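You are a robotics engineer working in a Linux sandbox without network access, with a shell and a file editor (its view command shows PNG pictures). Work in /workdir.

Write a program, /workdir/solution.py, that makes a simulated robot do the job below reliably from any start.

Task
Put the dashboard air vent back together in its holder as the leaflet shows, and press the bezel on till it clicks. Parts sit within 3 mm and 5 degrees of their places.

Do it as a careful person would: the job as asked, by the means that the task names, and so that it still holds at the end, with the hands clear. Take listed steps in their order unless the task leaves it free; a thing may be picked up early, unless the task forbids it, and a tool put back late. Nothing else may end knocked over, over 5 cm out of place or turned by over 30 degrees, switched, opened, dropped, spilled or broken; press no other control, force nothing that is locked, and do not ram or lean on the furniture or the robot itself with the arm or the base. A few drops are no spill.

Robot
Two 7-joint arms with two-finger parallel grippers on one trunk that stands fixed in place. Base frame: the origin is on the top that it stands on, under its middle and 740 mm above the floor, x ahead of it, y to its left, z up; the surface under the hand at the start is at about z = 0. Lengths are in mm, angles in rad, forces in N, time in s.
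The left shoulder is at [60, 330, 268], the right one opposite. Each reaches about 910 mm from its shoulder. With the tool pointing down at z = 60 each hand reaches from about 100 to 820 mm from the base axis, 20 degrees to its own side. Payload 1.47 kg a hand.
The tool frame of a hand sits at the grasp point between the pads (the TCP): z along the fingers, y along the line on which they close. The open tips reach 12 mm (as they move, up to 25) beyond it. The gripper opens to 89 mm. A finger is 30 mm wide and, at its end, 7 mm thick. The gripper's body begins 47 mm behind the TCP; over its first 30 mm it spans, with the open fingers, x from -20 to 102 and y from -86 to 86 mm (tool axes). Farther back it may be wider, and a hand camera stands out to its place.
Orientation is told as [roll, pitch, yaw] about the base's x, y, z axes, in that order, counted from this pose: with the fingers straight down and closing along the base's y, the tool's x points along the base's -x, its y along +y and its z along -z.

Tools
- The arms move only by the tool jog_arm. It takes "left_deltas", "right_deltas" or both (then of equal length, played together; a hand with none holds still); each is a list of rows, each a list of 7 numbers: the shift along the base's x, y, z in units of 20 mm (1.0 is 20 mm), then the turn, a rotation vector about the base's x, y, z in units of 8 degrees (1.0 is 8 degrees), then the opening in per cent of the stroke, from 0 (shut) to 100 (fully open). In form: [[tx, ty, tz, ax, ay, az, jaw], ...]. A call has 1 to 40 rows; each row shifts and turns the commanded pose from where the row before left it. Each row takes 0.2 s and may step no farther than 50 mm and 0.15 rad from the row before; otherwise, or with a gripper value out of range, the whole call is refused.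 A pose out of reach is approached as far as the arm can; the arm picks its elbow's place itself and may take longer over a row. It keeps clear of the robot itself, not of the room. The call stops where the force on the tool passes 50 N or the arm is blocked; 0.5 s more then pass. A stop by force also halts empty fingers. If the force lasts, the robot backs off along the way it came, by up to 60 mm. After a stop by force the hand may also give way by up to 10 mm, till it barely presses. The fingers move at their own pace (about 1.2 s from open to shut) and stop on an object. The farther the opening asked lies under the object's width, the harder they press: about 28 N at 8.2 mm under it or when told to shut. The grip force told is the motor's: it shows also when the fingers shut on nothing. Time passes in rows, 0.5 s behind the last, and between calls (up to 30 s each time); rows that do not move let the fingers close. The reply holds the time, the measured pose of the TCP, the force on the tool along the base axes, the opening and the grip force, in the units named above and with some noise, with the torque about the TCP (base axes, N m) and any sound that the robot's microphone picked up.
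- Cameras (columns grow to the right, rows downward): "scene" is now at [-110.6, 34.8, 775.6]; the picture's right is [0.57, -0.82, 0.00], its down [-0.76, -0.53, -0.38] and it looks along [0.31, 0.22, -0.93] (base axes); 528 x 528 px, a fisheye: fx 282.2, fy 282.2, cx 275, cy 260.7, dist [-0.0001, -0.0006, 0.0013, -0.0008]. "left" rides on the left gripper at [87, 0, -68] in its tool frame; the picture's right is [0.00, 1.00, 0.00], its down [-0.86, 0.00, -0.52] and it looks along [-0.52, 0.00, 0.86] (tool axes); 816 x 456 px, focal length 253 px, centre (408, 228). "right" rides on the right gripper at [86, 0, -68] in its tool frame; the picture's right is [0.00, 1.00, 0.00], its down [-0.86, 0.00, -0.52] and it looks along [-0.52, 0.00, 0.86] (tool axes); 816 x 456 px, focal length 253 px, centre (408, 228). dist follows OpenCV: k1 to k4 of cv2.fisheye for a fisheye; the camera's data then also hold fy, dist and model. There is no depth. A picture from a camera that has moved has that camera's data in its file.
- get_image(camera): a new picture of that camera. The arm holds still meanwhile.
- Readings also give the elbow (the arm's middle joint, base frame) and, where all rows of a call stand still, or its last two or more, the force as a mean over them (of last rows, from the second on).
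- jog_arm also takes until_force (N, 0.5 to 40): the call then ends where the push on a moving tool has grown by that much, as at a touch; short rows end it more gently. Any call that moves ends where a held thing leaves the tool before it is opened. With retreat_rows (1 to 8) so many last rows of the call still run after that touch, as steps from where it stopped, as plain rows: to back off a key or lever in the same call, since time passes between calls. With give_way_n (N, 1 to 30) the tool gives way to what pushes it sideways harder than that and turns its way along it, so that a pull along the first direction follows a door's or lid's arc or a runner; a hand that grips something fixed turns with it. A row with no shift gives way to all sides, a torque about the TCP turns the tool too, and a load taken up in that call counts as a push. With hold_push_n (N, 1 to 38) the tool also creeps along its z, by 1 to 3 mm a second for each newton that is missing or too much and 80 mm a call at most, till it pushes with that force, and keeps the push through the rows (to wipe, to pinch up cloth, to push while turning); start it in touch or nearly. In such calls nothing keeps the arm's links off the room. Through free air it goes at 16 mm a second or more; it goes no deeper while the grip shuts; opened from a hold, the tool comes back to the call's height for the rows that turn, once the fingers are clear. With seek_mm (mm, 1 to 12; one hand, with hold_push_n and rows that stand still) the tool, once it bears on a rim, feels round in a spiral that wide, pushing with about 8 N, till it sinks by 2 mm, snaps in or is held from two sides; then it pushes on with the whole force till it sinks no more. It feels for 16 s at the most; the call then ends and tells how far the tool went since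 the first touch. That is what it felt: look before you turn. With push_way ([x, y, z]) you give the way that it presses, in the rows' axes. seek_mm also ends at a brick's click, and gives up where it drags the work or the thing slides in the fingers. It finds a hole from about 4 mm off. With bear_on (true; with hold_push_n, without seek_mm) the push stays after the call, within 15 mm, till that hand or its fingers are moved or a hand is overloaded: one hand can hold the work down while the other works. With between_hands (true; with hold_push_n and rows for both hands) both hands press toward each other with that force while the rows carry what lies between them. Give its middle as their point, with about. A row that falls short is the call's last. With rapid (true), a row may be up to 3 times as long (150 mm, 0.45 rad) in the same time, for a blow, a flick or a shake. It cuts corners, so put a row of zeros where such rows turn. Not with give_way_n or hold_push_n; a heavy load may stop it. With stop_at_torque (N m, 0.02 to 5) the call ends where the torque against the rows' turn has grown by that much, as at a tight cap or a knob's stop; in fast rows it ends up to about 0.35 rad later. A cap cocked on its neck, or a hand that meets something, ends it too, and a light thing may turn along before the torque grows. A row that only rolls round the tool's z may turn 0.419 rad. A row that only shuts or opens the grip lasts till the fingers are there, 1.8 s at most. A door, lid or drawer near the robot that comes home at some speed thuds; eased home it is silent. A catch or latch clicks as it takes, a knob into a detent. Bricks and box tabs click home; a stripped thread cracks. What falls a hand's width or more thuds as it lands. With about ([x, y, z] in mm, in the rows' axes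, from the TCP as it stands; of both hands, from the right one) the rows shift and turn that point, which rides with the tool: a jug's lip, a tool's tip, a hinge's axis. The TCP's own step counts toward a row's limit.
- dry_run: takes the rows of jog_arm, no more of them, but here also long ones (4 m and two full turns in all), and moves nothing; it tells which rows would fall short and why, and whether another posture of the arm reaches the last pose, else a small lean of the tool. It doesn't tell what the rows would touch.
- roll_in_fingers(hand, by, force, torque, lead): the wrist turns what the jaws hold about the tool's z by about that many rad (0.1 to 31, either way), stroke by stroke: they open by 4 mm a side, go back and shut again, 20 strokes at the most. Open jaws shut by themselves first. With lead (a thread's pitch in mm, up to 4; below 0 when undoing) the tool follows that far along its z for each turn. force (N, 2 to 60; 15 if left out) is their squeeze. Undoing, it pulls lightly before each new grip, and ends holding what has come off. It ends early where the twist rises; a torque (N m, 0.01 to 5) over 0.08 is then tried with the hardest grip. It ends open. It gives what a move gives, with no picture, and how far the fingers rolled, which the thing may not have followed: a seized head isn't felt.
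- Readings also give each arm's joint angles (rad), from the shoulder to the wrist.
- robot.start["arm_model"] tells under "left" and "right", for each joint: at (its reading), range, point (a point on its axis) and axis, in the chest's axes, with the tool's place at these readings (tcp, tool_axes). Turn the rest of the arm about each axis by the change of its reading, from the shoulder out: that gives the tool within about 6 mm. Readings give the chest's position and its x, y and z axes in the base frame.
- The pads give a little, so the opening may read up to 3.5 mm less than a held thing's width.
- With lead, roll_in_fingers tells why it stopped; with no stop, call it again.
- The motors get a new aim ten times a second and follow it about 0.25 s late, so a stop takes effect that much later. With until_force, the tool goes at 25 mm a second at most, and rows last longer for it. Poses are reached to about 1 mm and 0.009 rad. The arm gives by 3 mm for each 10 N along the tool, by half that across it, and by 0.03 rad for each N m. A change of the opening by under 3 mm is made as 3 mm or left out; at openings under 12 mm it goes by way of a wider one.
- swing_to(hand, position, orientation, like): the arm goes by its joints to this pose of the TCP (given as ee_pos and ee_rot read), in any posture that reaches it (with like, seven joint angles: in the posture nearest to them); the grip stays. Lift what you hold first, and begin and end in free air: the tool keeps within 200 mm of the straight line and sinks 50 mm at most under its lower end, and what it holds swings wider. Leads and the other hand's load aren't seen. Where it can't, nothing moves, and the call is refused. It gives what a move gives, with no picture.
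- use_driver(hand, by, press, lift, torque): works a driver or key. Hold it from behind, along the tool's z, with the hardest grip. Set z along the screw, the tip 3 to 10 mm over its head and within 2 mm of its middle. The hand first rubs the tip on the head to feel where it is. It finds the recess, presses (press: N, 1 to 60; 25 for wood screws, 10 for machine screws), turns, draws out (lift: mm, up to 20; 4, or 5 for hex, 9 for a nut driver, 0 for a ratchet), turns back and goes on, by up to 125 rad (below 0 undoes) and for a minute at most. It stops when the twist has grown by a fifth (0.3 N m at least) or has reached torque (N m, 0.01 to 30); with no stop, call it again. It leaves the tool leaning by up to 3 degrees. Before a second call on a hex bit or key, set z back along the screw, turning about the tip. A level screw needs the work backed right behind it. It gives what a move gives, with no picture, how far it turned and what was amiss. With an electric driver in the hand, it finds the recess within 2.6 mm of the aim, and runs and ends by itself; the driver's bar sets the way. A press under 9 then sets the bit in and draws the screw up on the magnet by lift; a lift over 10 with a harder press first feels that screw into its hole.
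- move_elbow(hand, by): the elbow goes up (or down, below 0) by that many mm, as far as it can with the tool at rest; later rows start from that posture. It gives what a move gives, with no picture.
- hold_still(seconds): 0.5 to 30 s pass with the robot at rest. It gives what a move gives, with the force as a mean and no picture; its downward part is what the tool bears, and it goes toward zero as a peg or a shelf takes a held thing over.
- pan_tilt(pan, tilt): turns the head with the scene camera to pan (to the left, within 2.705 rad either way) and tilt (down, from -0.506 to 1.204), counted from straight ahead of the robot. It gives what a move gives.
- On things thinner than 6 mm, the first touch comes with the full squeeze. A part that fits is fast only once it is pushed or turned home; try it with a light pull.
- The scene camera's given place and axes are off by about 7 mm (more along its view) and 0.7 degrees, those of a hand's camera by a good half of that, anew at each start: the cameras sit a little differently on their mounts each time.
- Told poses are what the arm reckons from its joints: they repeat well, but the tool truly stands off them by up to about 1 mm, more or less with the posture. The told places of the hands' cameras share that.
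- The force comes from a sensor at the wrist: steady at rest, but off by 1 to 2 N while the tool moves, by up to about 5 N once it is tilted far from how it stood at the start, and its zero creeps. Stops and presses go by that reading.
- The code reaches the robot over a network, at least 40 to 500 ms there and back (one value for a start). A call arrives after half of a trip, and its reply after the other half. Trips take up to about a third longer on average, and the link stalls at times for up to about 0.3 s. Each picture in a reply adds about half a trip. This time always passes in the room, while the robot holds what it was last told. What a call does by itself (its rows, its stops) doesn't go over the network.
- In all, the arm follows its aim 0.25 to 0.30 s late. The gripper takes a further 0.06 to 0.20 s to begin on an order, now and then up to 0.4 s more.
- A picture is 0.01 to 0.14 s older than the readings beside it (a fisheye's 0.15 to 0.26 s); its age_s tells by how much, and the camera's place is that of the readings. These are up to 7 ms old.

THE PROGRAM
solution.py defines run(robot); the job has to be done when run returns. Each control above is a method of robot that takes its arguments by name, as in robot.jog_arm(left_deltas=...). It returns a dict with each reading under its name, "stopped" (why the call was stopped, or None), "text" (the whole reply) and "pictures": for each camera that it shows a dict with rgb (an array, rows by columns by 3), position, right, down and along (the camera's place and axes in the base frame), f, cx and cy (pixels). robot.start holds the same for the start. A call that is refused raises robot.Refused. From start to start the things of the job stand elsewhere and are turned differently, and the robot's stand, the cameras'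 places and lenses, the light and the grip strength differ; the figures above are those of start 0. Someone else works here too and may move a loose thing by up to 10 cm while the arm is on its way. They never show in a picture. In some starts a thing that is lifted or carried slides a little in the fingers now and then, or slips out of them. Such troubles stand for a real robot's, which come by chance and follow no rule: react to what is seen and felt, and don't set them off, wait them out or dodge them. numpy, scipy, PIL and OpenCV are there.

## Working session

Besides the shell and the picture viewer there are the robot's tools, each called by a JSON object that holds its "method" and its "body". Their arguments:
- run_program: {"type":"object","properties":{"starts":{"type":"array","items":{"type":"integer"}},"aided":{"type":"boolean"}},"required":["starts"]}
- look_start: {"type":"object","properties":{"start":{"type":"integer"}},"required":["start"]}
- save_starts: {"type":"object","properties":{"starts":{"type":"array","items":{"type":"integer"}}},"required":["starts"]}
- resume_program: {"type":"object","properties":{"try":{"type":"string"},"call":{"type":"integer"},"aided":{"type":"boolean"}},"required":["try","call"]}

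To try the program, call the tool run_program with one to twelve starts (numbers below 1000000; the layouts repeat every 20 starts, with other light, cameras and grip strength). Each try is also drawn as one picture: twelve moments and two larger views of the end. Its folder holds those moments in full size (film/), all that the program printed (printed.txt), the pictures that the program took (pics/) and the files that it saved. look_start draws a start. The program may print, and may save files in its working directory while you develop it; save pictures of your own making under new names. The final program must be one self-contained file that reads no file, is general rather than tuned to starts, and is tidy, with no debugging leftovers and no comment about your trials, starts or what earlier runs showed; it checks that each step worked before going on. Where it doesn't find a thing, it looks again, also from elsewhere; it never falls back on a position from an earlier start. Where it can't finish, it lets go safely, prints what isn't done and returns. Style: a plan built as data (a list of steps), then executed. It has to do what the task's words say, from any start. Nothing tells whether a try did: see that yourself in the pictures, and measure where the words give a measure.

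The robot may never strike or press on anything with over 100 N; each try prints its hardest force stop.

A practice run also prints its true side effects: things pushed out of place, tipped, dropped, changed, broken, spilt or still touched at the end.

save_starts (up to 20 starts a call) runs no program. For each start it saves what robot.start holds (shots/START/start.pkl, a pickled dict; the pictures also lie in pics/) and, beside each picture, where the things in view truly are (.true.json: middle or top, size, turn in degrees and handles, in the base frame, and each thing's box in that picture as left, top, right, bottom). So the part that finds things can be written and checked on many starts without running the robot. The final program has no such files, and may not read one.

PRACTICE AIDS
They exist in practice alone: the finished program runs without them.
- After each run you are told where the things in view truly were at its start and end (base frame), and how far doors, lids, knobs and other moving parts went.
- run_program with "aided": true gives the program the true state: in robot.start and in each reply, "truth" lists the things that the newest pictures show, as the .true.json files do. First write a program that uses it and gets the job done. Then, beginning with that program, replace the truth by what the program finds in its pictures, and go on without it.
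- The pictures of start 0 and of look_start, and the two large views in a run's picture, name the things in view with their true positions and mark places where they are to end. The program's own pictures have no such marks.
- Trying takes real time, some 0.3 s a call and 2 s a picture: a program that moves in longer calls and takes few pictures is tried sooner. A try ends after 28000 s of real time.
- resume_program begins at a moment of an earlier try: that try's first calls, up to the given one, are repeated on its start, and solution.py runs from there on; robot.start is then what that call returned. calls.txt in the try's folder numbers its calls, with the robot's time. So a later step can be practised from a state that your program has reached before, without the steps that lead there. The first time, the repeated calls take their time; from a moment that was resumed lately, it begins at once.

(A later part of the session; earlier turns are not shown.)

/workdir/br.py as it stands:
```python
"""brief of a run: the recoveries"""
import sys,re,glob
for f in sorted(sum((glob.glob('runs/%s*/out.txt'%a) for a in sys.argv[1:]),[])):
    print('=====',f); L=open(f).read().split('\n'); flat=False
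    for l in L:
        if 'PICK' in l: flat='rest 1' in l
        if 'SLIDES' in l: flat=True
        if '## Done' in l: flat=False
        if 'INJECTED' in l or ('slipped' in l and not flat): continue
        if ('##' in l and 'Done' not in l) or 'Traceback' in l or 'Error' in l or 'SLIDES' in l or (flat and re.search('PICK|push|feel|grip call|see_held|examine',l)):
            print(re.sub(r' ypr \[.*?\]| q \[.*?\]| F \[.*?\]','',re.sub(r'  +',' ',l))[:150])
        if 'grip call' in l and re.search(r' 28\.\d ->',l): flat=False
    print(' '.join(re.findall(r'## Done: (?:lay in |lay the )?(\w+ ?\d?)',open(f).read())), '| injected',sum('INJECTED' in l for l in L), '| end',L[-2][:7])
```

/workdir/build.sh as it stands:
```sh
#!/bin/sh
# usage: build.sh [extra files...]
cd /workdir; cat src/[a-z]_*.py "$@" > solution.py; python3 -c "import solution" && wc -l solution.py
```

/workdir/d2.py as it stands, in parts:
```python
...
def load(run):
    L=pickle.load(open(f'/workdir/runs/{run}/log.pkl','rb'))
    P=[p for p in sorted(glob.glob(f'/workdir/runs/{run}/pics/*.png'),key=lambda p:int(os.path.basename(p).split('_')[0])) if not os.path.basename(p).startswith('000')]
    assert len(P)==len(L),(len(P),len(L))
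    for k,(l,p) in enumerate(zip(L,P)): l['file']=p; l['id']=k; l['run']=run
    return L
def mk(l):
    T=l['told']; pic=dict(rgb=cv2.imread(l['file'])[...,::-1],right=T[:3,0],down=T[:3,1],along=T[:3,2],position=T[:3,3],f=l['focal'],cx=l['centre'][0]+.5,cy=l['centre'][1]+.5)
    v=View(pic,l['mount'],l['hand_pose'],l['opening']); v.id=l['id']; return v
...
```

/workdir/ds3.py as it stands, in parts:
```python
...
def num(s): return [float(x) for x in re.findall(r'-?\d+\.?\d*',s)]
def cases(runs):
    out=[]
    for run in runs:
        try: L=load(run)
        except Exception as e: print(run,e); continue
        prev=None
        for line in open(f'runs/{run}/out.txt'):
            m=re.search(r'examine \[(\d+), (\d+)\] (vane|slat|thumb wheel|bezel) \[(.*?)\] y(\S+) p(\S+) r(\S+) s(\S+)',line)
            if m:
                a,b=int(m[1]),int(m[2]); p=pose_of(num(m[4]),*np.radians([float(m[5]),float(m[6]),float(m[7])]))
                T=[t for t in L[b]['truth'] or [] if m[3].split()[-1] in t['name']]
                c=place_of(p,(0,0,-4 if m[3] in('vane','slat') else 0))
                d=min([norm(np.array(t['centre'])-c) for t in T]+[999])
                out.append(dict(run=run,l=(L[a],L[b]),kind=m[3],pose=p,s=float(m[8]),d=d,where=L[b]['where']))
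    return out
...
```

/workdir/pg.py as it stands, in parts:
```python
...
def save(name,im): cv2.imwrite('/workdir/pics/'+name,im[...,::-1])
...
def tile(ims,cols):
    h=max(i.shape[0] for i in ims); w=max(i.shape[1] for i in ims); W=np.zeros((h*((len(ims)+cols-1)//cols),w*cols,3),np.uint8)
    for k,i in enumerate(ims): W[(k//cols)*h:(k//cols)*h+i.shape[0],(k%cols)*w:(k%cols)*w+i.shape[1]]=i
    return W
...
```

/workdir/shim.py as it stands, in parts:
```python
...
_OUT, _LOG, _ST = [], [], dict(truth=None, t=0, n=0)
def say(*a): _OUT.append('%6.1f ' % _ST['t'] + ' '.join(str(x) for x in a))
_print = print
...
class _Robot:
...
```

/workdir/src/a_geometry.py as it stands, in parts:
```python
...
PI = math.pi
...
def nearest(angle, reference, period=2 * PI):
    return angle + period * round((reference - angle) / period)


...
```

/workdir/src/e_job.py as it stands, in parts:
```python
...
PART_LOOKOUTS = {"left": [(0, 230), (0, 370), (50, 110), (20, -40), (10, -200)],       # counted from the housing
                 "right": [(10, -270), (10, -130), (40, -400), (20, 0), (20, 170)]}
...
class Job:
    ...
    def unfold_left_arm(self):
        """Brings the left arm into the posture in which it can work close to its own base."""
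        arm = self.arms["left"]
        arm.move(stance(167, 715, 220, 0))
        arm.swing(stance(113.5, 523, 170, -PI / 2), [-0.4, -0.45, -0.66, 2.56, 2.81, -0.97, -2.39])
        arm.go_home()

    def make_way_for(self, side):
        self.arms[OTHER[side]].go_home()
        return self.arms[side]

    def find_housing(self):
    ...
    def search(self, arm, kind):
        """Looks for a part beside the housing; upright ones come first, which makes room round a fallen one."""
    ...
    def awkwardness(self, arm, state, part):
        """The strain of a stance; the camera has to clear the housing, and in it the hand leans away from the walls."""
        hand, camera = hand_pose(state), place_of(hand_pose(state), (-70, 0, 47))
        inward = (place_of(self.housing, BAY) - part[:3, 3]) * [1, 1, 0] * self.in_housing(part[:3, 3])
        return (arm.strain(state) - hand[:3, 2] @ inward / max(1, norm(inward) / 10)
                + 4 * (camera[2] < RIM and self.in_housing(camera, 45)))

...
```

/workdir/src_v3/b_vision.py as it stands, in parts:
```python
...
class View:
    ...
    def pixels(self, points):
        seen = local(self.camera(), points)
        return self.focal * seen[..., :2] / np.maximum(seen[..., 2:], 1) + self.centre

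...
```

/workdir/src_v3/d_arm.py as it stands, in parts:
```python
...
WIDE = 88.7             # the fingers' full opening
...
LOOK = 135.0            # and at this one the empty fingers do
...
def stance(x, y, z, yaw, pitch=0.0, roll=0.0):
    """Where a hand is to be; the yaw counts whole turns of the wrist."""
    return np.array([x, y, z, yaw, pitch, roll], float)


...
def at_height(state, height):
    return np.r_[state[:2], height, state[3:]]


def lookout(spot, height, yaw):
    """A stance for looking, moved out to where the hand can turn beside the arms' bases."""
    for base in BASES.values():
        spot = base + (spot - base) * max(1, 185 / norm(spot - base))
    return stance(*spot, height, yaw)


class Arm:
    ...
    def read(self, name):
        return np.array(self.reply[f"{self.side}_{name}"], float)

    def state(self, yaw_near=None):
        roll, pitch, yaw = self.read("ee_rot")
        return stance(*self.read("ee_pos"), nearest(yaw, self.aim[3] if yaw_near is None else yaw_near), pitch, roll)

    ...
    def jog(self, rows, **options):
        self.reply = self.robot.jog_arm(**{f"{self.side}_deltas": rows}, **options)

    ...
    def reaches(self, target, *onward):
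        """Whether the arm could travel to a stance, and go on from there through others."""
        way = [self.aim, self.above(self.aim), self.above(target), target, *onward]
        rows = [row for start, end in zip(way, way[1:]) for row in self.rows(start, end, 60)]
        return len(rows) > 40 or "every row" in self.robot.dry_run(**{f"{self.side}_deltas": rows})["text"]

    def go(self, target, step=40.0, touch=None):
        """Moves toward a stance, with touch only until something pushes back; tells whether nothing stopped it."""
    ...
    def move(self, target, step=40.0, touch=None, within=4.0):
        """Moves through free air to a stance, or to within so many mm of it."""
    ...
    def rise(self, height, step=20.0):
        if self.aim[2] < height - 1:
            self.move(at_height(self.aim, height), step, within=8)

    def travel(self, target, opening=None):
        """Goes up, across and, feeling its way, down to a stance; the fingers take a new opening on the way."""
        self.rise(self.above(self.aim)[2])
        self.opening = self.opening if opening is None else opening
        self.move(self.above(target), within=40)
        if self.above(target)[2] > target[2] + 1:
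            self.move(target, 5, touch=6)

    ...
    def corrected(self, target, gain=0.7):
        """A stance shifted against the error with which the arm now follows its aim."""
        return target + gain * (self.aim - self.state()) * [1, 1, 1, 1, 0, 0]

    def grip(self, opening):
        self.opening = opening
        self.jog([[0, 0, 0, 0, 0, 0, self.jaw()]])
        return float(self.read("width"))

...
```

```bash
cd /workdir && python3 br.py 020_start5 | head -75
```

```text
===== runs/020_start5/out.txt
 509.8 SLIDES 78 [-32. 16.] [-36. 16.]
 519.8 feel STOP [316.1 372.4 31.3] err [-0.5 -1.4 6.5]
 521.8 push 5 [300.3 382.7 31.5] stopped in row 8 (left hand): the force on the tool passed its limit at 50 N (the readings are from after the stop); 
 528.7 examine [79, 80] slat [305.4 383.7 6. ] y90.8 p0.0 r90.0 s0.81 | true [301.0, 383.0, 6.0] y-89.0 t90
 528.7 SLIDES 81 [-28.2 15.6] [-32.2 15.5]
 538.4 feel STOP [301.7 383.7 31.4] err [-0.3 -0.2 6.9]
 540.8 push 5 [274.3 398.9 31.4] None
 547.8 examine [82, 83] slat [279.8 398.6 6.1] y90.5 p-0.6 r82.4 s0.78 | true [276.0, 398.0, 6.0] y-89.0 t86
 547.8 SLIDES 84 [-32.1 15.7] [-36.1 15.7]
 557.6 feel STOP [274.8 397.9 31.7] err [-1.3 0.1 6.7]
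 560.2 push 5 [247.1 416.1 31.5] None
 567.1 examine [85, 86] slat [256. 419.4 6.4] y94.6 p-0.6 r82.1 s0.81 | true [252.0, 418.0, 6.0] y-85.0 t86
 567.1 PICK slat rest 1 [256. 419.4 6.4] y94.6 p-0.6 r82.1
 576.9 feel STOP [251.5 418.4 37.4] err [ 0. 0.4 13.2]
 576.9 ## Trying again, as the fingers did not get round the slat
 583.4 examine [88, 89] slat [250.4 156.1 80.6] y-0.4 p-1.9 r35.8 s0.34 | true [250.0, 134.0, 70.0] y-180.0 t0
 583.4 examine [88, 89] slat [285.8 196.1 77.2] y90.0 p-3.3 r90.7 s0.41 | true [249.0, 197.0, 70.0] y-180.0 t0
 600.7 examine [91, 92] slat [255.8 419.4 6.1] y94.6 p-0.4 r82.1 s0.80 | true [252.0, 419.0, 6.0] y-85.0 t86
 600.7 SLIDES 93 [-24.9 10. ] [-16.9 10.7]
 610.6 feel STOP [251.3 418.8 31.7] err [ 0.1 -0.2 6.8]
 612.6 push 5 [236.3 432.8 31.2] None
 620.4 ## Trying again, as the slat is not where it was drawn
 626.0 examine [96, 97] slat [249.1 152.8 74. ] y4.0 p0.0 r0.0 s0.31 | true [250.0, 134.0, 70.0] y-180.0 t0
 626.0 examine [96, 97] slat [190.8 220.9 97. ] y154.5 p0.0 r0.0 s0.06 | true [249.0, 218.0, 70.0] y-180.0 t0
 643.9 examine [99, 100] slat [282. 464.2 1.2] y58.3 p-0.3 r87.6 s0.90 | true [279.0, 466.0, 2.0] y58.0 t86
 643.9 SLIDES 101 [4.2 6.8] [ 6.3 10.2]
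 654.0 feel STOP [279.2 465.3 27.5] err [ 2.1 -1.2 7.7]
 655.2 push 5 [283.2 472.8 27.4] None
 662.4 examine [102, 103] slat [283.6 470.1 0.9] y58.6 p0.1 r87.7 s0.89 | true [280.0, 472.0, 2.0] y59.0 t86
 662.4 SLIDES 104 [0. 0.] [2.1 3.4]
 662.4 PICK slat rest 1 [283.6 470.1 0.9] y58.6 p0.1 r87.7
 672.7 feel STOP [279.5 471.8 24.9] err [-0.5 -0.2 4.7]
 672.7 ## Trying again, as the fingers did not get round the slat
 679.8 examine [106, 107] slat [250.5 155.2 81.8] y2.7 p-5.2 r18.9 s0.36 | true [250.0, 134.0, 70.0] y-180.0 t0
 679.8 examine [106, 107] slat [317.5 208.9 97. ] y168.9 p0.0 r0.0 s0.16 | true [249.0, 218.0, 70.0] y-180.0 t0
 679.8 examine [106, 107] slat [187.3 223.2 97. ] y157.2 p0.0 r0.0 s0.04 | true [249.0, 218.0, 70.0] y-180.0 t0
 679.8 examine [106, 107] slat [277.1 196. 76.1] y-90.0 p0.2 r72.3 s0.46 | true [249.0, 197.0, 70.0] y-180.0 t0
 700.5 examine [109, 110] slat [283.7 470.1 1.8] y58.8 p-1.1 r88.7 s0.91 | true [280.0, 472.0, 2.0] y59.0 t86
 700.5 SLIDES 111 [0. 0.] [4.1 6.8]
 710.8 feel STOP [280.2 470.5 27.6] err [ 0.1 -2.1 7.6]
 712.1 push 5 [292.2 468.4 27.5] None
 719.2 examine [112, 113] slat [295.2 468.2 1. ] y59.0 p-0.2 r88.6 s0.91 | true [292.0, 470.0, 2.0] y59.0 t86
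 719.2 SLIDES 114 [0. 0.] [-3.4 2.1]
 719.2 PICK slat rest 1 [295.2 468.2 1. ] y59.0 p-0.2 r88.6
 729.8 feel STOP [292.4 469.4 25. ] err [ 0.7 -0. 4.3]
 729.8 ## Trying again, as the fingers did not get round the slat
 736.8 examine [116, 117] slat [248.7 157.3 81.2] y-0.8 p-1.2 r46.0 s0.36 | true [250.0, 134.0, 70.0] y-180.0 t0
 755.2 examine [119, 120] slat [288.5 472.2 0.8] y-120.9 p0.1 r93.4 s0.83 | true [292.0, 470.0, 2.0] y59.0 t86
 762.8 examine [121, 122] slat [295. 271.4 1.4] y-14.1 p-0.7 r90.5 s0.88 | true [296.0, 275.0, 2.0] y-14.0 t86
 762.8 SLIDES 123 [ 2.9 11.6] [10.7 9.7]
 773.6 feel STOP [296.1 275.7 28.9] err [0.2 0.7 8.8]
 775.0 push 5 [298.6 286.2 26.4] None
 782.0 examine [124, 125] slat [296.7 278.8 0.7] y165.9 p-0.3 r92.6 s0.76 | true [296.0, 275.0, 2.0] y-14.0 t86
 782.0 SLIDES 126 [2. 7.8] [5.8 6.8]
 792.6 feel STOP [296.1 275.9 27.8] err [-0.1 1.5 8.3]
 793.8 push 5 [298.5 282.4 26.5] None
 800.9 examine [127, 128] slat [294.9 271.3 1.3] y-14.2 p-0.3 r90.0 s0.89 | true [296.0, 275.0, 2.0] y-14.0 t86
 800.9 SLIDES 129 [2. 7.8] [5.8 6.8]
 810.9 feel STOP [296.2 275.1 28.3] err [-0. 0.9 8. ]
 812.1 push 5 [297.4 281.9 26.6] None
 819.1 examine [130, 131] slat [294.9 271.4 1.4] y-13.9 p-0.5 r90.2 s0.87 | true [295.0, 275.0, 2.0] y-14.0 t86
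 819.1 PICK slat rest 1 [294.9 271.4 1.4] y-13.9 p-0.5 r90.2
 829.0 feel STOP [295.9 275.8 44.7] err [ 0.4 1.4 24.2]
 829.0 ## Trying again, as the fingers did not get round the slat
 836.2 examine [133, 134] slat [248.6 151.8 74. ] y3.2 p0.0 r0.0 s0.33 | true [250.0, 133.0, 70.0] y-180.0 t0
 836.2 examine [133, 134] slat [285.4 194.5 84. ] y90.0 p0.0 r90.0 s0.31 | true [250.0, 196.0, 70.0] y-180.0 t0
 857.1 examine [136, 137] slat [295.4 467.9 1.2] y59.2 p-0.4 r88.7 s0.91 | true [292.0, 470.0, 2.0] y59.0 t86
 857.1 SLIDES 138 [0. 0.] [ 3.4 -2. ]
 867.5 feel STOP [291.9 469.7 27.5] err [-0.9 -0.1 8.7]
 868.9 push 5 [301.8 463.2 27.4] None
 875.9 examine [139, 140] slat [304. 462.5 0.9] y59.8 p-0.4 r88.5 s0.91 | true [300.0, 464.0, 2.0] y60.0 t86
 875.9 SLIDES 141 [0. 0.] [2. 3.5]
 875.9 PICK slat rest 1 [304. 462.5 0.9] y59.8 p-0.4 r88.5
 886.8 feel STOP [300.6 464. 24.9] err [0.4 0.3 4.5]Exception ignored on flushing sys.stdout:
BrokenPipeError: [Errno 32] Broken pipe
```

```bash
cd /workdir && cat > g3.py <<'EOF'
from ds3 import *
import sys
ims=[]
for arg in sys.argv[1:]:
    run,ids=arg.split(':'); L=load(run); T=open(f'runs/{run}/out.txt').read()
    for i in ids.split(','):
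        l=L[int(i)]; v=mk(l); c=l['hand_pose'][:2,3]
        ts=[t for t in l['truth'] if t['name'][-4:] in('slat','vane') and t['centre'][2]<25]; t=min(ts,key=lambda t:norm(t['centre'][:2]-c)); c=np.array(t['centre'][:2])
        x,y=np.meshgrid(np.arange(-90,90,0.5),np.arange(70,-70,-0.5))
        im=cv2.remap(v.rgb,v.pixels(np.dstack([x+c[0],y+c[1],0*x+5])).astype(np.float32),None,cv2.INTER_LINEAR).astype(np.uint8).copy()
        m=re.search(r'SLIDES %s \[(.*?)\]'%i,T)
        if m: s=num(m[1]); cv2.arrowedLine(im,(180,140),(int(180+2*s[0]),int(140-2*s[1])),(255,0,0),2)
        tr=[t['centre'][:2] for t in l['truth'] if 'blue' in t['name']]
        cv2.putText(im,'%s %s %s tray %s'%(run[9:],i,c,tr),(3,14),0,0.42,(255,255,0),1); ims.append(im)
save('a.png',tile(ims,5))
EOF
grep -h SLIDES runs/020_start8/out.txt | awk '{printf "%s,", $3}'; echo; grep -h SLIDES runs/020_start1/out.txt | awk '{printf "%s,", $3}'; echo; python3 br.py 020_start8 | grep -v examine | head -64
```

```text
84,87,94,97,100,109,112,115,124,127,130,138,141,144,151,154,162,169,172,175,184,207,210,213,220,223,226,235,242,249,
64,67,70,77,80,83,92,95,98,107,110,113,122,129,132,135,144,147,154,157,160,176,179,182,191,194,197,204,207,210,221,224,236,239,260,273,276,279,294,297,
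===== runs/020_start8/out.txt
 584.4 SLIDES 84 [ 0.4 -12.6] [-1. -8.9]
 594.9 feel STOP [268.6 402. 31.8] err [-1.2 -0.6 7.4]
 596.3 push 5 [270.4 390.1 31.8] None
 603.7 SLIDES 87 [0. 0.] [-3.8 -1.4]
 603.7 PICK slat rest 1 [267.8 389.4 6. ] y-70.0 p0.0 r90.0
 614.9 feel STOP [271.3 390.1 29. ] err [-1.6 -1.1 3.3]
 616.4 grip call 366 0 -> 11.2
 618.4 grip call 367 28 -> 27.9
 618.4 ## Trying again, as the fingers did not close on the slat
 644.4 SLIDES 94 [-10.3 -6.2] [-12.3 -2.8]
 654.9 feel STOP [291.6 397.3 31.8] err [0.9 0.1 7. ]
 656.4 push 5 [282.3 391.9 31.6] None
 663.8 SLIDES 97 [-6.7 -4.4] [-8.9 -1. ]
 674.5 feel STOP [284.5 394.6 31.7] err [-1.9 -0.2 6.3]
 675.8 push 5 [278.6 389.6 31.7] None
 683.1 SLIDES 100 [-3.4 -2.2] [-6.7 -4.4]
 693.3 feel STOP [282.4 391.8 31.8] err [-1. -0. 6.9]
 694.5 push 5 [281.3 390.9 31.8] stopped in row 2 (left hand): the force on the tool passed its limit at 50 N (the readings are from after the stop); 
 701.8 PICK slat rest 1 [280.8 391.1 6. ] y-61.1 p0.0 r90.0
 712.1 feel STOP [283.7 393.3 29.1] err [-0.1 -0.1 4.7]
 713.6 grip call 422 0 -> 10.9
 716.0 grip call 423 28 -> 27.9
 716.0 ## Trying again, as the fingers did not close on the slat
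 741.7 SLIDES 109 [-10.5 -5.8] [-12.4 -2.3]
 752.5 feel STOP [294.1 397.1 31.7] err [0. 0. 7.2]
 754.2 push 5 [284.1 390.8 31.8] stopped in row 4 (left hand): the force on the tool passed its limit at 50 N (the readings are from after the stop); 
 761.8 SLIDES 112 [-7. -3.9] [-8.9 -0.4]
 773.0 feel STOP [287.8 393.4 31.9] err [0.7 0.1 7.5]
 774.5 push 5 [276.6 391.7 31.6] None
 781.8 SLIDES 115 [0. 0.] [-3.5 -1.9]
 793.5 feel STOP [280.1 392.5 31.8] err [-2.5 -1.2 6.5]
 795.0 push 5 [270.6 390.4 31.9] None
 802.3 PICK slat rest 1 [272.5 389.8 6. ] y-57.6 p-0.0 r90.0
 813.6 feel STOP [275.6 392.7 29. ] err [-2.3 0.2 3.2]
 815.0 grip call 479 0 -> 8.2
 817.0 grip call 480 28 -> 27.9
 817.0 ## Trying again, as the fingers did not close on the slat
 845.0 SLIDES 124 [-9.7 -7. ] [-13. -9.4]
 855.8 feel STOP [293.8 401.7 31.6] err [-0.7 -0.1 7.4]
 857.3 push 5 [285.3 395.3 31.8] None
 865.4 SLIDES 127 [-3.2 -2.4] [-6.4 -4.8]
 876.3 feel STOP [287.6 395.5 32.1] err [ 0.3 -1.5 6.3]
 877.8 push 5 [281.7 390.8 31.8] stopped in row 4 (left hand): the force on the tool passed its limit at 50 N (the readings are from after the stop); 
 885.3 SLIDES 130 [-3.2 -2.4] [0. 0.]
 895.6 feel STOP [286.3 394.2 31.8] err [0.6 0.2 7.3]
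 897.4 push 5 [278. 386.7 31.7] stopped in row 4 (left hand): the force on the tool passed its limit at 50 N (the readings are from after the stop); t
 904.6 ## Trying again, as the slat is not where it was drawn
 929.5 SLIDES 138 [75.4 3.8] [77.7 0.5]
 939.9 feel STOP [282.3 283.2 34.8] err [2.6 3. 5.7]
 944.5 push 5 [356.6 284.2 31.5] None
 953.7 SLIDES 141 [8.9 0.3] [ 5.4 -1.6]
 964.4 feel STOP [342.1 277.6 28.3] err [ 0.7 -0.4 7.2]
 965.6 push 5 [350.2 278.4 27.5] None
 973.0 SLIDES 144 [0. 0.] [ 1.9 -3.5]
 973.0 PICK slat rest 1 [352.1 275.8 2.8] y28.2 p-1.6 r89.3
 984.0 feel STOP [349.6 278.9 29.5] err [-0.3 -1.2 7.5]
 984.0 ## Trying again, as the fingers did not get round the slat
1009.3 SLIDES 151 [0. 0.] [ 1.9 -3.5]
1020.0 feel STOP [349.1 278.7 28.1] err [-0.7 -0.3 8. ]
1021.6 push 5 [365.4 282.6 28. ] None
1028.9 SLIDES 154 [0. 0.] [ 1.9 -3.5]
1028.9 PICK slat rest 1 [367.5 279.9 2.7] y28.1 p-1.2 r89.3
1040.1 feel STOP [365.1 283.1 25.5] err [-0.6 -1.3 3.5]
```

```bash
cd /workdir && python3 g3.py 020_start5:78,81,84,93,123 020_start8:84,87,94,97,100 020_start1:64,67,70,77,80
```

```text
(no output)
```

View /workdir/pics/a.png

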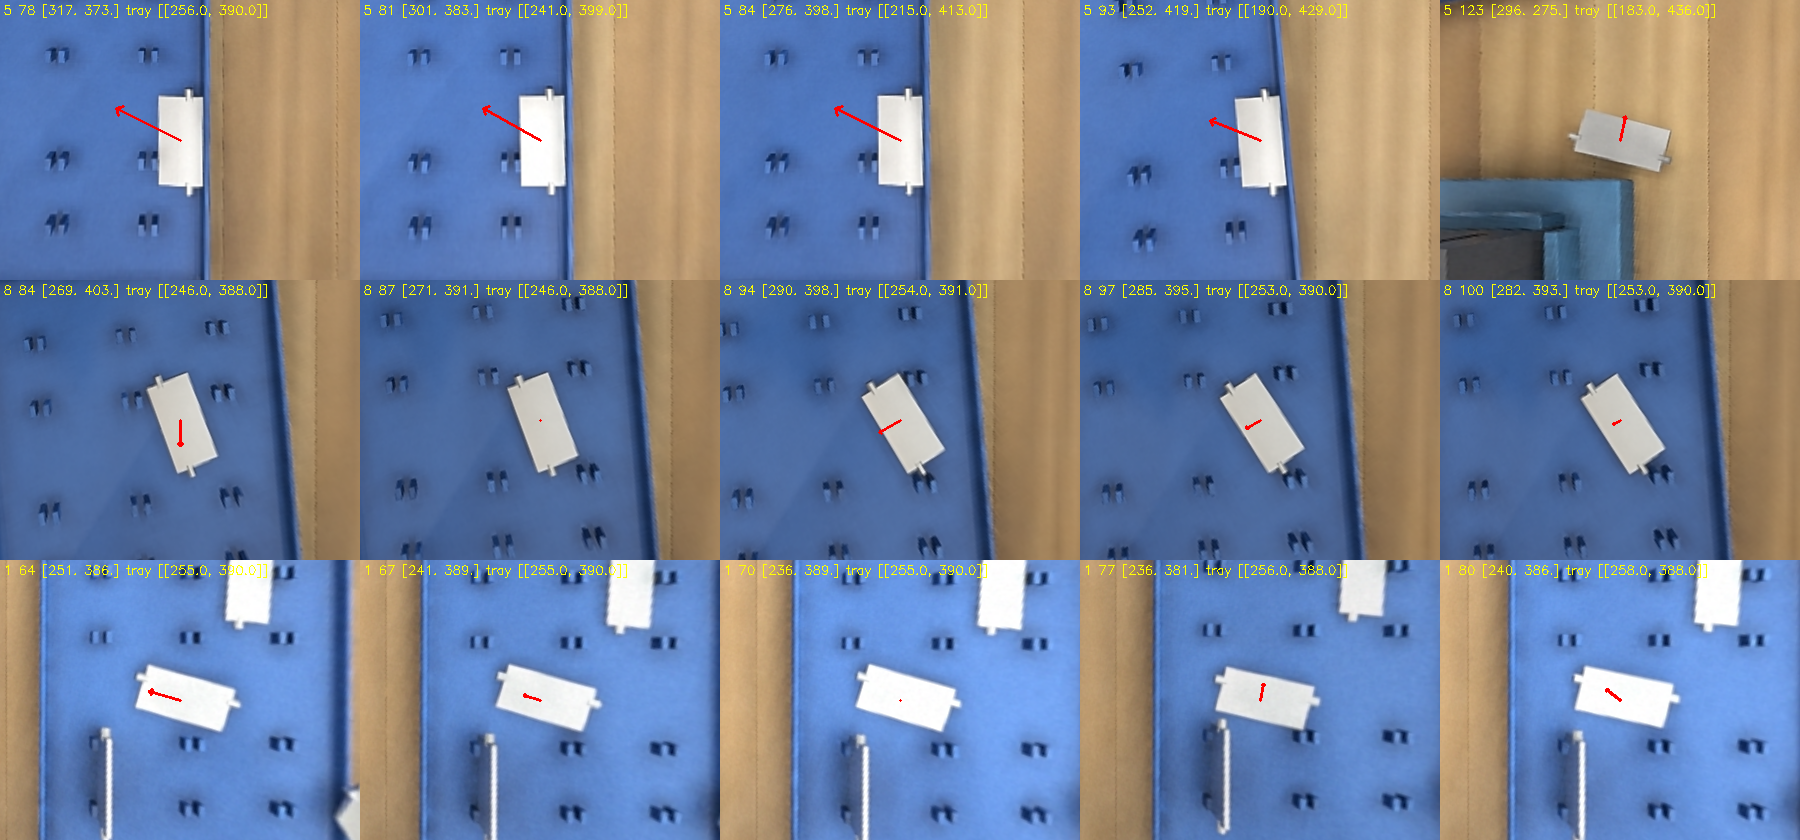

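```bash
cd /workdir && sed -n '361,368p' runs/020_start8/calls.txt; cat > exp_pinch.py <<'EOF'

def run(robot):
    r = _Robot(robot); job = Job(r); arm = job.arms['left']; arm.opening = 28
    def snap(tag):
        rep = r.get_image(camera='left'); im = np.asarray(rep['pictures']['left']['rgb'])
        t = min((t for t in _ST['truth'] if 'slat' in t['name']), key=lambda t: norm(t['centre'][:2] - arm.aim[:2]))
        _print(tag, arm.read('ee_pos'), 'w', arm.read('width'), 'gf', arm.read('finger_force'), 'F', arm.read('wrist_force'), t['centre'], t['tilt'], t['foot_top_z'])
        ims.append(cv2.resize(im[200:340, 328:488], None, fx=2.5, fy=2.5, interpolation=cv2.INTER_CUBIC)[::-1, ::-1])
    ims = []
    arm.go(at_height(arm.aim + stance(0.8, 0.5, 0, 0), 24), 4, touch=3); snap('down')
    row = lambda o: [0, 0, 0, 0, 0, 0, 100 * o / WIDE]
    arm.jog([row(28)] * 4, hold_push_n=5); snap('push')
    arm.jog([row(20)] * 4, hold_push_n=5); snap('20')
    arm.jog([row(0)] * 4, hold_push_n=5); snap('0')
    arm.aim = arm.state(); arm.opening = 0; arm.rise(60, 5); snap('up')
    cv2.imwrite('strip.png', np.hstack(ims)[..., ::-1])
EOF
./build.sh shim.py exp_pinch.py
```

```text
361 607.0 s dry_run
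362 608.4 s jog_arm
363 612.4 s jog_arm
364 612.5 s get_image
365 614.9 s jog_arm
366 616.4 s jog_arm
367 618.4 s jog_arm
368 620.2 s jog_arm
1185 solution.py
```

{"method": "resume_program", "body": {"try": "020_start8", "call": 364, "aided": true}}

```text
start 8: the program crashed; ended at 622 s after 9 calls; force stops 0; side effects: none; picture: runs/021_start8/film.png
truly, at the start (base frame, mm): silver slat middle [198.0, 426.0, 15.0], turned -84.0 degrees; silver slat middle [243.0, 430.0, 15.0], turned -84.0 degrees; silver slat middle [288.0, 435.0, 15.0], turned -84.0 degrees; silver slat middle [206.0, 342.0, 15.0], turned -84.0 degrees; silver slat middle [251.0, 347.0, 15.0], turned -84.0 degrees; silver slat middle [296.0, 351.0, 15.0], turned -84.0 degrees; white vane middle [187.0, -76.0, 15.0], turned -90.0 degrees; white vane middle [227.0, -76.0, 15.0], turned -90.0 degrees; red thumb wheel middle [209.0, -194.0, 22.0], turned -90.0 degrees; black bezel middle [293.0, -120.0, 11.0], turned -103.0 degrees; air vent leaflet middle [531.0, 150.0, 133.0], turned -97.0 degrees; vent housing middle [250.0, 150.0, 51.0], turned -90.0 degrees; grey parts tray middle [255.0, -110.0, 7.0], turned -90.0 degrees; vent holder middle [250.0, 150.0, 19.0], turned -90.0 degrees; garage door section middle [826.0, 39.0, 427.0], turned to -0.0 degrees (shut 0.0, open 95.0)
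truly, at the end (base frame, mm): silver slat middle [278.0, 393.0, 6.0], turned -70.0 degrees; silver slat middle [251.0, 218.0, 70.0], turned 180.0 degrees; silver slat middle [275.0, 275.0, 11.0], turned -143.0 degrees; white vane middle [261.0, 165.0, 46.0], turned -90.0 degrees; red thumb wheel middle [209.0, -194.0, 22.0], turned -90.0 degrees; black bezel middle [293.0, -120.0, 11.0], turned -103.0 degrees; blue parts tray middle [247.0, 388.0, 6.0], turned -85.0 degrees; vent holder middle [250.0, 150.0, 19.0], turned -90.0 degrees; vent housing middle [251.0, 150.0, 51.0], turned -90.0 degrees; grey parts tray middle [255.0, -110.0, 7.0], turned -90.0 degrees; teal towel middle [503.0, -395.0, 20.0], its own corners [[523.0, -391.0, 1.0], [573.0, -454.0, 1.0], [517.0, -434.0, 51.0], [436.0, -300.0, 1.0]], 29% lying open; air vent leaflet middle [531.0, 150.0, 133.0], turned -97.0 degrees
truly, parts that move: garage door section turns from 0 (shut) to 95 (open) degrees: -0 at the start, -0 to -0 on the way, -0 at the end
down [270.9 390.5  29.3] w 28.6 gf 0.0 F [ 0.  -0.5  0.6] [271.0, 391.0, 6.0] 86 [3.0, 8.0]
push [271.  390.6  29.2] w 28.6 gf 0.7 F [-1.  -0.5  4.4] [271.0, 391.0, 6.0] 86 [3.0, 8.0]
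20 [271.7 390.5  31.4] w 20.1 gf 0.0 F [-0.2 -0.3  0.2] [274.0, 392.0, 6.0] 86 [3.0, 9.0]
0 [271.9 390.4  31.8] w 0.0 gf 22.1 F [-0.9 -0.6  4.5] [278.0, 393.0, 6.0] 93 [4.0, 9.0]
Traceback (most recent call last):
  File "solution.py", line 1184, in run
    arm.aim = arm.state(); arm.opening = 0; arm.rise(60, 5); snap('up')
                                            ~~~~~~~~^^^^^^^
  File "solution.py", line 682, in rise
    self.move(at_height(self.aim, height), step, within=8)
    ~~~~~~~~~^^^^^^^^^^^^^^^^^^^^^^^^^^^^^^^^^^^^^^^^^^^^^
  File "solution.py", line 675, in move
    raise Trouble(f"the {self.side} hand met something on its way")
<run_path>.Trouble: the left hand met something on its way
```

```bash
cd /workdir && cat runs/021_start8/calls.txt | tail -3; ls runs/021_start8/pics; python3 - <<'EOF'
import cv2,glob,numpy as np
fs=sorted(glob.glob('/workdir/runs/021_start8/pics/*left.png'))[-4:]
ims=[cv2.resize(((cv2.imread(f)[215:325,338:478]/255.)**0.55*255).astype(np.uint8),None,fx=3.4,fy=3.4,interpolation=cv2.INTER_CUBIC)[::-1,::-1] for f in fs]
cv2.imwrite('/workdir/pics/a.png',np.hstack(ims))
EOF
```

```text
371 621.2 s jog_arm
372 621.3 s get_image
373 622.3 s jog_arm
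409_left.json
409_left.png
411_left.json
411_left.png
413_left.json
413_left.png
415_left.json
415_left.png
417_left.json
417_left.png
```

View /workdir/pics/a.png

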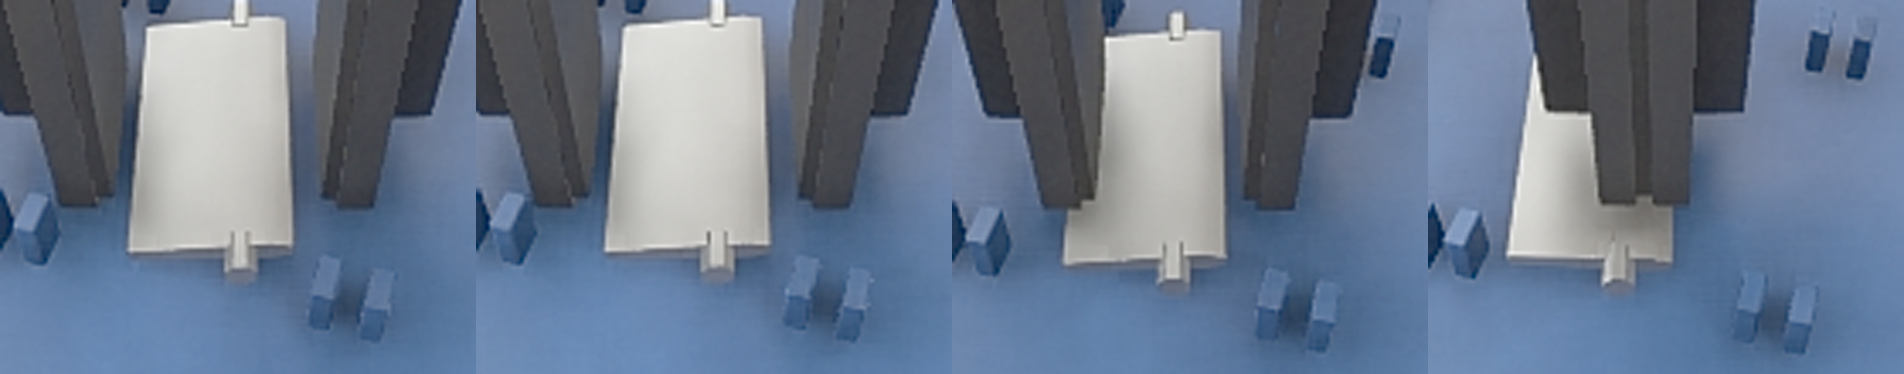

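```bash
cd /workdir && cat > exp_pinch.py <<'EOF'

def run(robot):
    r = _Robot(robot); job = Job(r); arm = job.arms['left']; arm.opening = 28
    def snap(tag):
        rep = r.get_image(camera='left'); im = np.asarray(rep['pictures']['left']['rgb'])
        t = min((t for t in _ST['truth'] if 'slat' in t['name']), key=lambda t: norm(t['centre'][:2] - arm.aim[:2]))
        _print(tag, arm.read('ee_pos'), 'w', arm.read('width'), 'gf', arm.read('finger_force'), 'F', arm.read('wrist_force'), t['centre'], t['tilt'], t['foot_top_z'], arm.reply['stopped'])
        ims.append(cv2.resize(((im[215:325, 338:478] / 255.) ** 0.55 * 255).astype(np.uint8), None, fx=2.7, fy=2.7, interpolation=cv2.INTER_CUBIC)[::-1, ::-1])
    ims = []
    arm.go(at_height(arm.aim + stance(0.8, 0.5, 0, 0), 24), 4, touch=3)
    row = lambda o: [0, 0, 0, 0, 0, 0, 100 * o / WIDE]
    arm.go(at_height(arm.aim, arm.aim[2] - 5), 2); snap('push')
    arm.jog([row(24)] * 4); snap('24')
    arm.jog([row(20)] * 4); snap('20')
    arm.jog([row(15)] * 4); snap('15')
    arm.aim = arm.state(); arm.opening = 15; arm.go(at_height(arm.aim, 60), 3); snap('up')
    cv2.imwrite('strip.png', np.hstack(ims)[..., ::-1])
EOF
./build.sh shim.py exp_pinch.py
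```

```text
1186 solution.py
```

{"method": "resume_program", "body": {"try": "020_start8", "call": 364, "aided": true}}

```text
start 8: the program ran to its end; ended at 627 s after 11 calls; force stops 0; side effects: none; picture: runs/022_start8/film.png
truly, at the start (base frame, mm): silver slat middle [198.0, 426.0, 15.0], turned -84.0 degrees; silver slat middle [243.0, 430.0, 15.0], turned -84.0 degrees; silver slat middle [288.0, 435.0, 15.0], turned -84.0 degrees; silver slat middle [206.0, 342.0, 15.0], turned -84.0 degrees; silver slat middle [251.0, 347.0, 15.0], turned -84.0 degrees; silver slat middle [296.0, 351.0, 15.0], turned -84.0 degrees; white vane middle [187.0, -76.0, 15.0], turned -90.0 degrees; white vane middle [227.0, -76.0, 15.0], turned -90.0 degrees; red thumb wheel middle [209.0, -194.0, 22.0], turned -90.0 degrees; black bezel middle [293.0, -120.0, 11.0], turned -103.0 degrees; air vent leaflet middle [531.0, 150.0, 133.0], turned -97.0 degrees; vent housing middle [250.0, 150.0, 51.0], turned -90.0 degrees; grey parts tray middle [255.0, -110.0, 7.0], turned -90.0 degrees; vent holder middle [250.0, 150.0, 19.0], turned -90.0 degrees; garage door section middle [826.0, 39.0, 427.0], turned to -0.0 degrees (shut 0.0, open 95.0)
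truly, at the end (base frame, mm): silver slat middle [272.0, 391.0, 15.0], turned -70.0 degrees; silver slat middle [251.0, 218.0, 70.0], turned 180.0 degrees; silver slat middle [275.0, 275.0, 11.0], turned -143.0 degrees; white vane middle [261.0, 165.0, 46.0], turned -90.0 degrees; red thumb wheel middle [209.0, -194.0, 22.0], turned -90.0 degrees; black bezel middle [293.0, -120.0, 11.0], turned -103.0 degrees; blue parts tray middle [246.0, 388.0, 6.0], turned -85.0 degrees; vent holder middle [250.0, 150.0, 19.0], turned -90.0 degrees; vent housing middle [251.0, 150.0, 51.0], turned -90.0 degrees; grey parts tray middle [255.0, -110.0, 7.0], turned -90.0 degrees; teal towel middle [503.0, -395.0, 20.0], its own corners [[523.0, -391.0, 1.0], [573.0, -454.0, 1.0], [517.0, -434.0, 51.0], [436.0, -300.0, 1.0]], 29% lying open; air vent leaflet middle [531.0, 150.0, 133.0], turned -97.0 degrees
truly, parts that move: garage door section turns from 0 (shut) to 95 (open) degrees: -0 at the start, -0 to -0 on the way, -0 at the end
push [272.5 390.7  28.4] w 29.6 gf 2.0 F [-0.3  0.1 16.2] [272.0, 391.0, 6.0] 86 [3.0, 8.0] None
24 [272.3 391.   29.2] w 21.1 gf 3.7 F [-0.9  0.  19.7] [272.0, 391.0, 6.0] 86 [3.0, 8.0] None
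20 [273.1 390.7  31.2] w 18.0 gf 6.7 F [-2.9 -0.6  8.4] [274.0, 392.0, 10.0] 63 [3.0, 17.0] stopped in row 4 (left hand): the held thing left the tool; the commanded pose is now the measured one
15 [273.4 390.5  29.2] w 13.3 gf 0.0 F [ 0.  -0.5  1.3] [272.0, 391.0, 15.0] 0 [4.0, 26.0] None
up [273.1 390.7  59.4] w 13.3 gf 0.0 F [-0.4 -0.4 -0.5] [272.0, 391.0, 15.0] 0 [4.0, 26.0] None
```

View /workdir/runs/022_start8/strip.png

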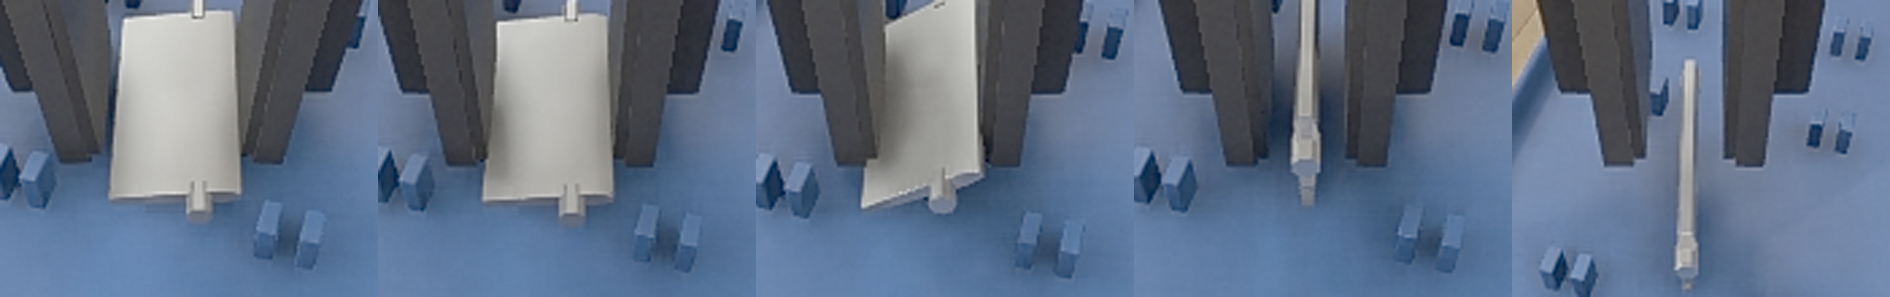

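```bash
cd /workdir && cat > exp_flip.py <<'EOF'

VARIANTS = [(5, [24, 20, 15, 0]), (2.5, [24, 20, 15, 0]), (5, [0]), (5, 'ramp'), (2.5, 'ramp'), (5, [20, 0]), (1, [24, 20, 15, 0])]
def _trials(job, side, name, spot, n):
    r = job.robot; arm = job.make_way_for(side); rng = np.random.default_rng(3)
    row = lambda o: [0, 0, 0, 0, 0, 0, 100 * o / WIDE]
    def truth(at):
        r.get_image(camera=side)
        return min((t for t in _ST['truth'] if name in t['name']), key=lambda t: norm(t['centre'][:2] - np.array(at[:2])))
    def fresh():
        arm.travel(lookout(job.housing[:2, 3] + PART_LOOKOUTS[side][0], 200, -PI / 2), WIDE); t = truth((300, arm.aim[1]))
        s = stance(*t['centre'][:2], 41, nearest(math.radians(t['yaw']), -PI / 2, PI)); arm.travel(s, 13); arm.grip(0)
    def lay():
        sign = rng.choice([-1, 1]); s = stance(*spot, 38, -PI / 2 + rng.uniform(-0.5, 0.5), 0, 0.6 * sign)
        if norm(arm.aim[:2] - spot) > 60: arm.rise(LOOK); arm.move(at_height(s, LOOK))
        else: arm.go(at_height(arm.aim, 60), 10); arm.go(at_height(s, 60), 20)
        arm.go(s, 10); arm.grip(34); arm.go(at_height(arm.aim, 70), 10)
    fresh(); lay(); k = 0; fails = 0
    for trial in range(n):
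        t = truth(arm.aim)
        if t['tilt'] < 45:
            arm.opening = 20; s = stance(*t['centre'][:2], t['centre'][2] + 26, nearest(math.radians(t['yaw']), -PI / 2, PI)); arm.go(at_height(s, 60), 20); arm.go(s, 8); arm.grip(0); lay(); continue
        if norm(t['centre'][:2] - np.array(spot)) > 70 or fails > 7: say('lost', t['centre']); break
        pre, stages = VARIANTS[k % len(VARIANTS)]; k += 1
        s = stance(*t['centre'][:2], 20, nearest(math.radians(t['yaw']), -PI / 2, PI)); arm.opening = 28
        arm.go(at_height(s, 45), 20); arm.go(arm.corrected(s), 4, touch=3); z0 = arm.state()[2]
        arm.go(at_height(arm.aim, arm.aim[2] - pre), 2.5); f0 = arm.read('wrist_force')[2]; W = []
        for rows in ([[row(o) for o in np.linspace(27, 12, 16)], [row(0)]] if stages == 'ramp' else [[row(o)] * (4 if o else 1) for o in stages]):
            arm.jog(rows); W.append('%.1f%s' % (arm.read('width'), '' if not arm.reply['stopped'] else '!' if 'left the tool' in arm.reply['stopped'] else '!!!'))
        u = truth(arm.aim); w = arm.read('width'); arm.aim = arm.state()
        say('TRIAL', name, pre, stages, 'z %.1f F %.0f' % (z0, f0), W, 'tilt', u['tilt'], u['foot_top_z'], 'F', arm.read('wrist_force'))
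        if 2 < w < 5 or 19 < w < 23:
            fails = 0
            if w < 5: arm.grip(12); arm.go(at_height(arm.aim, z0 + 12), 6); say('    regrip', arm.grip(0), truth(arm.aim)['foot_top_z']); lay()
            else: arm.opening = 0; arm.go(at_height(arm.aim, 40), 5); say('    lifted', arm.read('width')); arm.grip(30); arm.go(at_height(arm.aim, 70), 10)
        else: fails += 1; arm.go(at_height(arm.aim, 34), 5); arm.grip(30); arm.go(at_height(arm.aim, 70), 10)
def run(robot):
    try:
        job = Job(_Robot(robot)); job.unfold_left_arm(); job.find_housing()
        _trials(job, 'right', 'vane', (290, -320), 24); _trials(job, 'left', 'slat', (290, 560), 24)
    except Exception: say(_tb.format_exc())
    open('out.txt', 'w').write('\n'.join(_OUT) + '\n')
EOF
./build.sh shim.py exp_flip.py
```

```text
1210 solution.py
```

{"method": "run_program", "body": {"starts": [1], "aided": true}}

```text
start 1: the program ran to its end; ended at 31 s after 14 calls; force stops 0; side effects: vent vane1 is still touched; picture: runs/023_start1/film.png
truly, at the start (base frame, mm): silver slat middle [205.0, 432.0, 15.0], turned -90.0 degrees; silver slat middle [250.0, 432.0, 15.0], turned -90.0 degrees; silver slat middle [295.0, 432.0, 15.0], turned -90.0 degrees; silver slat middle [205.0, 348.0, 15.0], turned -90.0 degrees; silver slat middle [250.0, 348.0, 15.0], turned -90.0 degrees; silver slat middle [295.0, 348.0, 15.0], turned -90.0 degrees; white vane middle [186.0, -81.0, 15.0], turned -87.0 degrees; white vane middle [226.0, -79.0, 15.0], turned -87.0 degrees; red thumb wheel middle [214.0, -197.0, 22.0], turned -87.0 degrees; black bezel middle [301.0, -108.0, 11.0], turned -87.0 degrees; vent housing middle [250.0, 150.0, 51.0], turned -90.0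 degrees; air vent leaflet middle [537.0, 152.0, 133.0], turned -97.0 degrees; vent holder middle [250.0, 150.0, 19.0], turned -90.0 degrees; grey parts tray middle [255.0, -111.0, 7.0], turned -87.0 degrees
truly, at the end (base frame, mm): silver slat middle [205.0, 432.0, 15.0], turned -90.0 degrees; silver slat middle [250.0, 432.0, 15.0], turned -90.0 degrees; silver slat middle [295.0, 432.0, 15.0], turned -90.0 degrees; silver slat middle [205.0, 348.0, 15.0], turned -90.0 degrees; silver slat middle [250.0, 348.0, 15.0], turned -90.0 degrees; silver slat middle [295.0, 348.0, 15.0], turned -90.0 degrees; white vane middle [186.0, -81.0, 15.0], turned -87.0 degrees; white vane middle [311.0, -278.0, 113.0], turned -102.0 degrees; red thumb wheel middle [214.0, -197.0, 22.0], turned -87.0 degrees; black bezel middle [302.0, -109.0, 11.0], turned -87.0 degrees; grey parts tray middle [256.0, -111.0, 7.0], turned -87.0 degrees; teal towel middle [503.0, -395.0, 20.0], its own corners [[523.0, -391.0, 1.0], [573.0, -454.0, 1.0], [517.0, -434.0, 51.0], [436.0, -300.0, 1.0]], 29% lying open; blue parts tray middle [250.0, 390.0, 6.0], turned -90.0 degrees; vent housing middle [250.0, 150.0, 51.0], turned -90.0 degrees; vent holder middle [250.0, 150.0, 19.0], turned -90.0 degrees
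```

```bash
cd /workdir && grep -h "TRIAL\|regrip\|lifted\|lost\|Error\|Trouble" runs/023_start1/out.txt | cut -c8-150
```

```text
se Trouble(f"the {self.side} hand cannot get to {np.round(target[:3])}")
th>.Trouble: the right hand cannot get to [ 290. -320.  135.]
```

```bash
cd /workdir && python3 - <<'EOF'
s=open('exp_flip.py').read()
s=s.replace("""sign = rng.choice([-1, 1]); s = stance(*spot, 38, -PI / 2 + rng.uniform(-0.5, 0.5), 0, 0.6 * sign)
""","""ways = [stance(*spot, 39, -PI / 2 + rng.uniform(-0.5, 0.5), 0, 0.5 * sign) for sign in rng.permutation([-1, 1])]
        s = next((w for w in ways if arm.reaches(w)), ways[0])
""").replace("arm.move(at_height(s, LOOK))","arm.go(at_height(s, LOOK))")
open('exp_flip.py','w').write(s)
EOF
./build.sh shim.py exp_flip.py
```

```text
1211 solution.py
```

{"method": "run_program", "body": {"starts": [1], "aided": true}}

```text
start 1: the program ran to its end; ended at 794 s after 523 calls; force stops 1, the hardest at 50 N; side effects: none; picture: runs/024_start1/film.png
truly, at the start (base frame, mm): silver slat middle [205.0, 432.0, 15.0], turned -90.0 degrees; silver slat middle [250.0, 432.0, 15.0], turned -90.0 degrees; silver slat middle [295.0, 432.0, 15.0], turned -90.0 degrees; silver slat middle [205.0, 348.0, 15.0], turned -90.0 degrees; silver slat middle [250.0, 348.0, 15.0], turned -90.0 degrees; silver slat middle [295.0, 348.0, 15.0], turned -90.0 degrees; white vane middle [186.0, -81.0, 15.0], turned -87.0 degrees; white vane middle [226.0, -79.0, 15.0], turned -87.0 degrees; red thumb wheel middle [214.0, -197.0, 22.0], turned -87.0 degrees; black bezel middle [301.0, -108.0, 11.0], turned -87.0 degrees; vent housing middle [250.0, 150.0, 51.0], turned -90.0 degrees; air vent leaflet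 middle [537.0, 152.0, 133.0], turned -97.0 degrees; vent holder middle [250.0, 150.0, 19.0], turned -90.0 degrees; grey parts tray middle [255.0, -111.0, 7.0], turned -87.0 degrees
truly, at the end (base frame, mm): silver slat middle [205.0, 432.0, 15.0], turned -90.0 degrees; silver slat middle [250.0, 432.0, 15.0], turned -90.0 degrees; silver slat middle [295.0, 432.0, 15.0], turned -90.0 degrees; silver slat middle [205.0, 348.0, 15.0], turned -90.0 degrees; silver slat middle [219.0, 542.0, 2.0], turned -68.0 degrees; white vane middle [186.0, -81.0, 15.0], turned -87.0 degrees; white vane middle [228.0, -332.0, 2.0], turned -81.0 degrees; red thumb wheel middle [214.0, -197.0, 22.0], turned -87.0 degrees; black bezel middle [301.0, -109.0, 11.0], turned -87.0 degrees; blue parts tray middle [250.0, 390.0, 6.0], turned -90.0 degrees; grey parts tray middle [256.0, -111.0, 7.0], turned -87.0 degrees; teal towel middle [503.0, -395.0, 20.0], its own corners [[523.0, -391.0, 1.0], [573.0, -454.0, 1.0], [517.0, -434.0, 51.0], [436.0, -300.0, 1.0]], 29% lying open; vent holder middle [250.0, 150.0, 19.0], turned -90.0 degrees; vent housing middle [250.0, 150.0, 51.0], turned -90.0 degrees
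```

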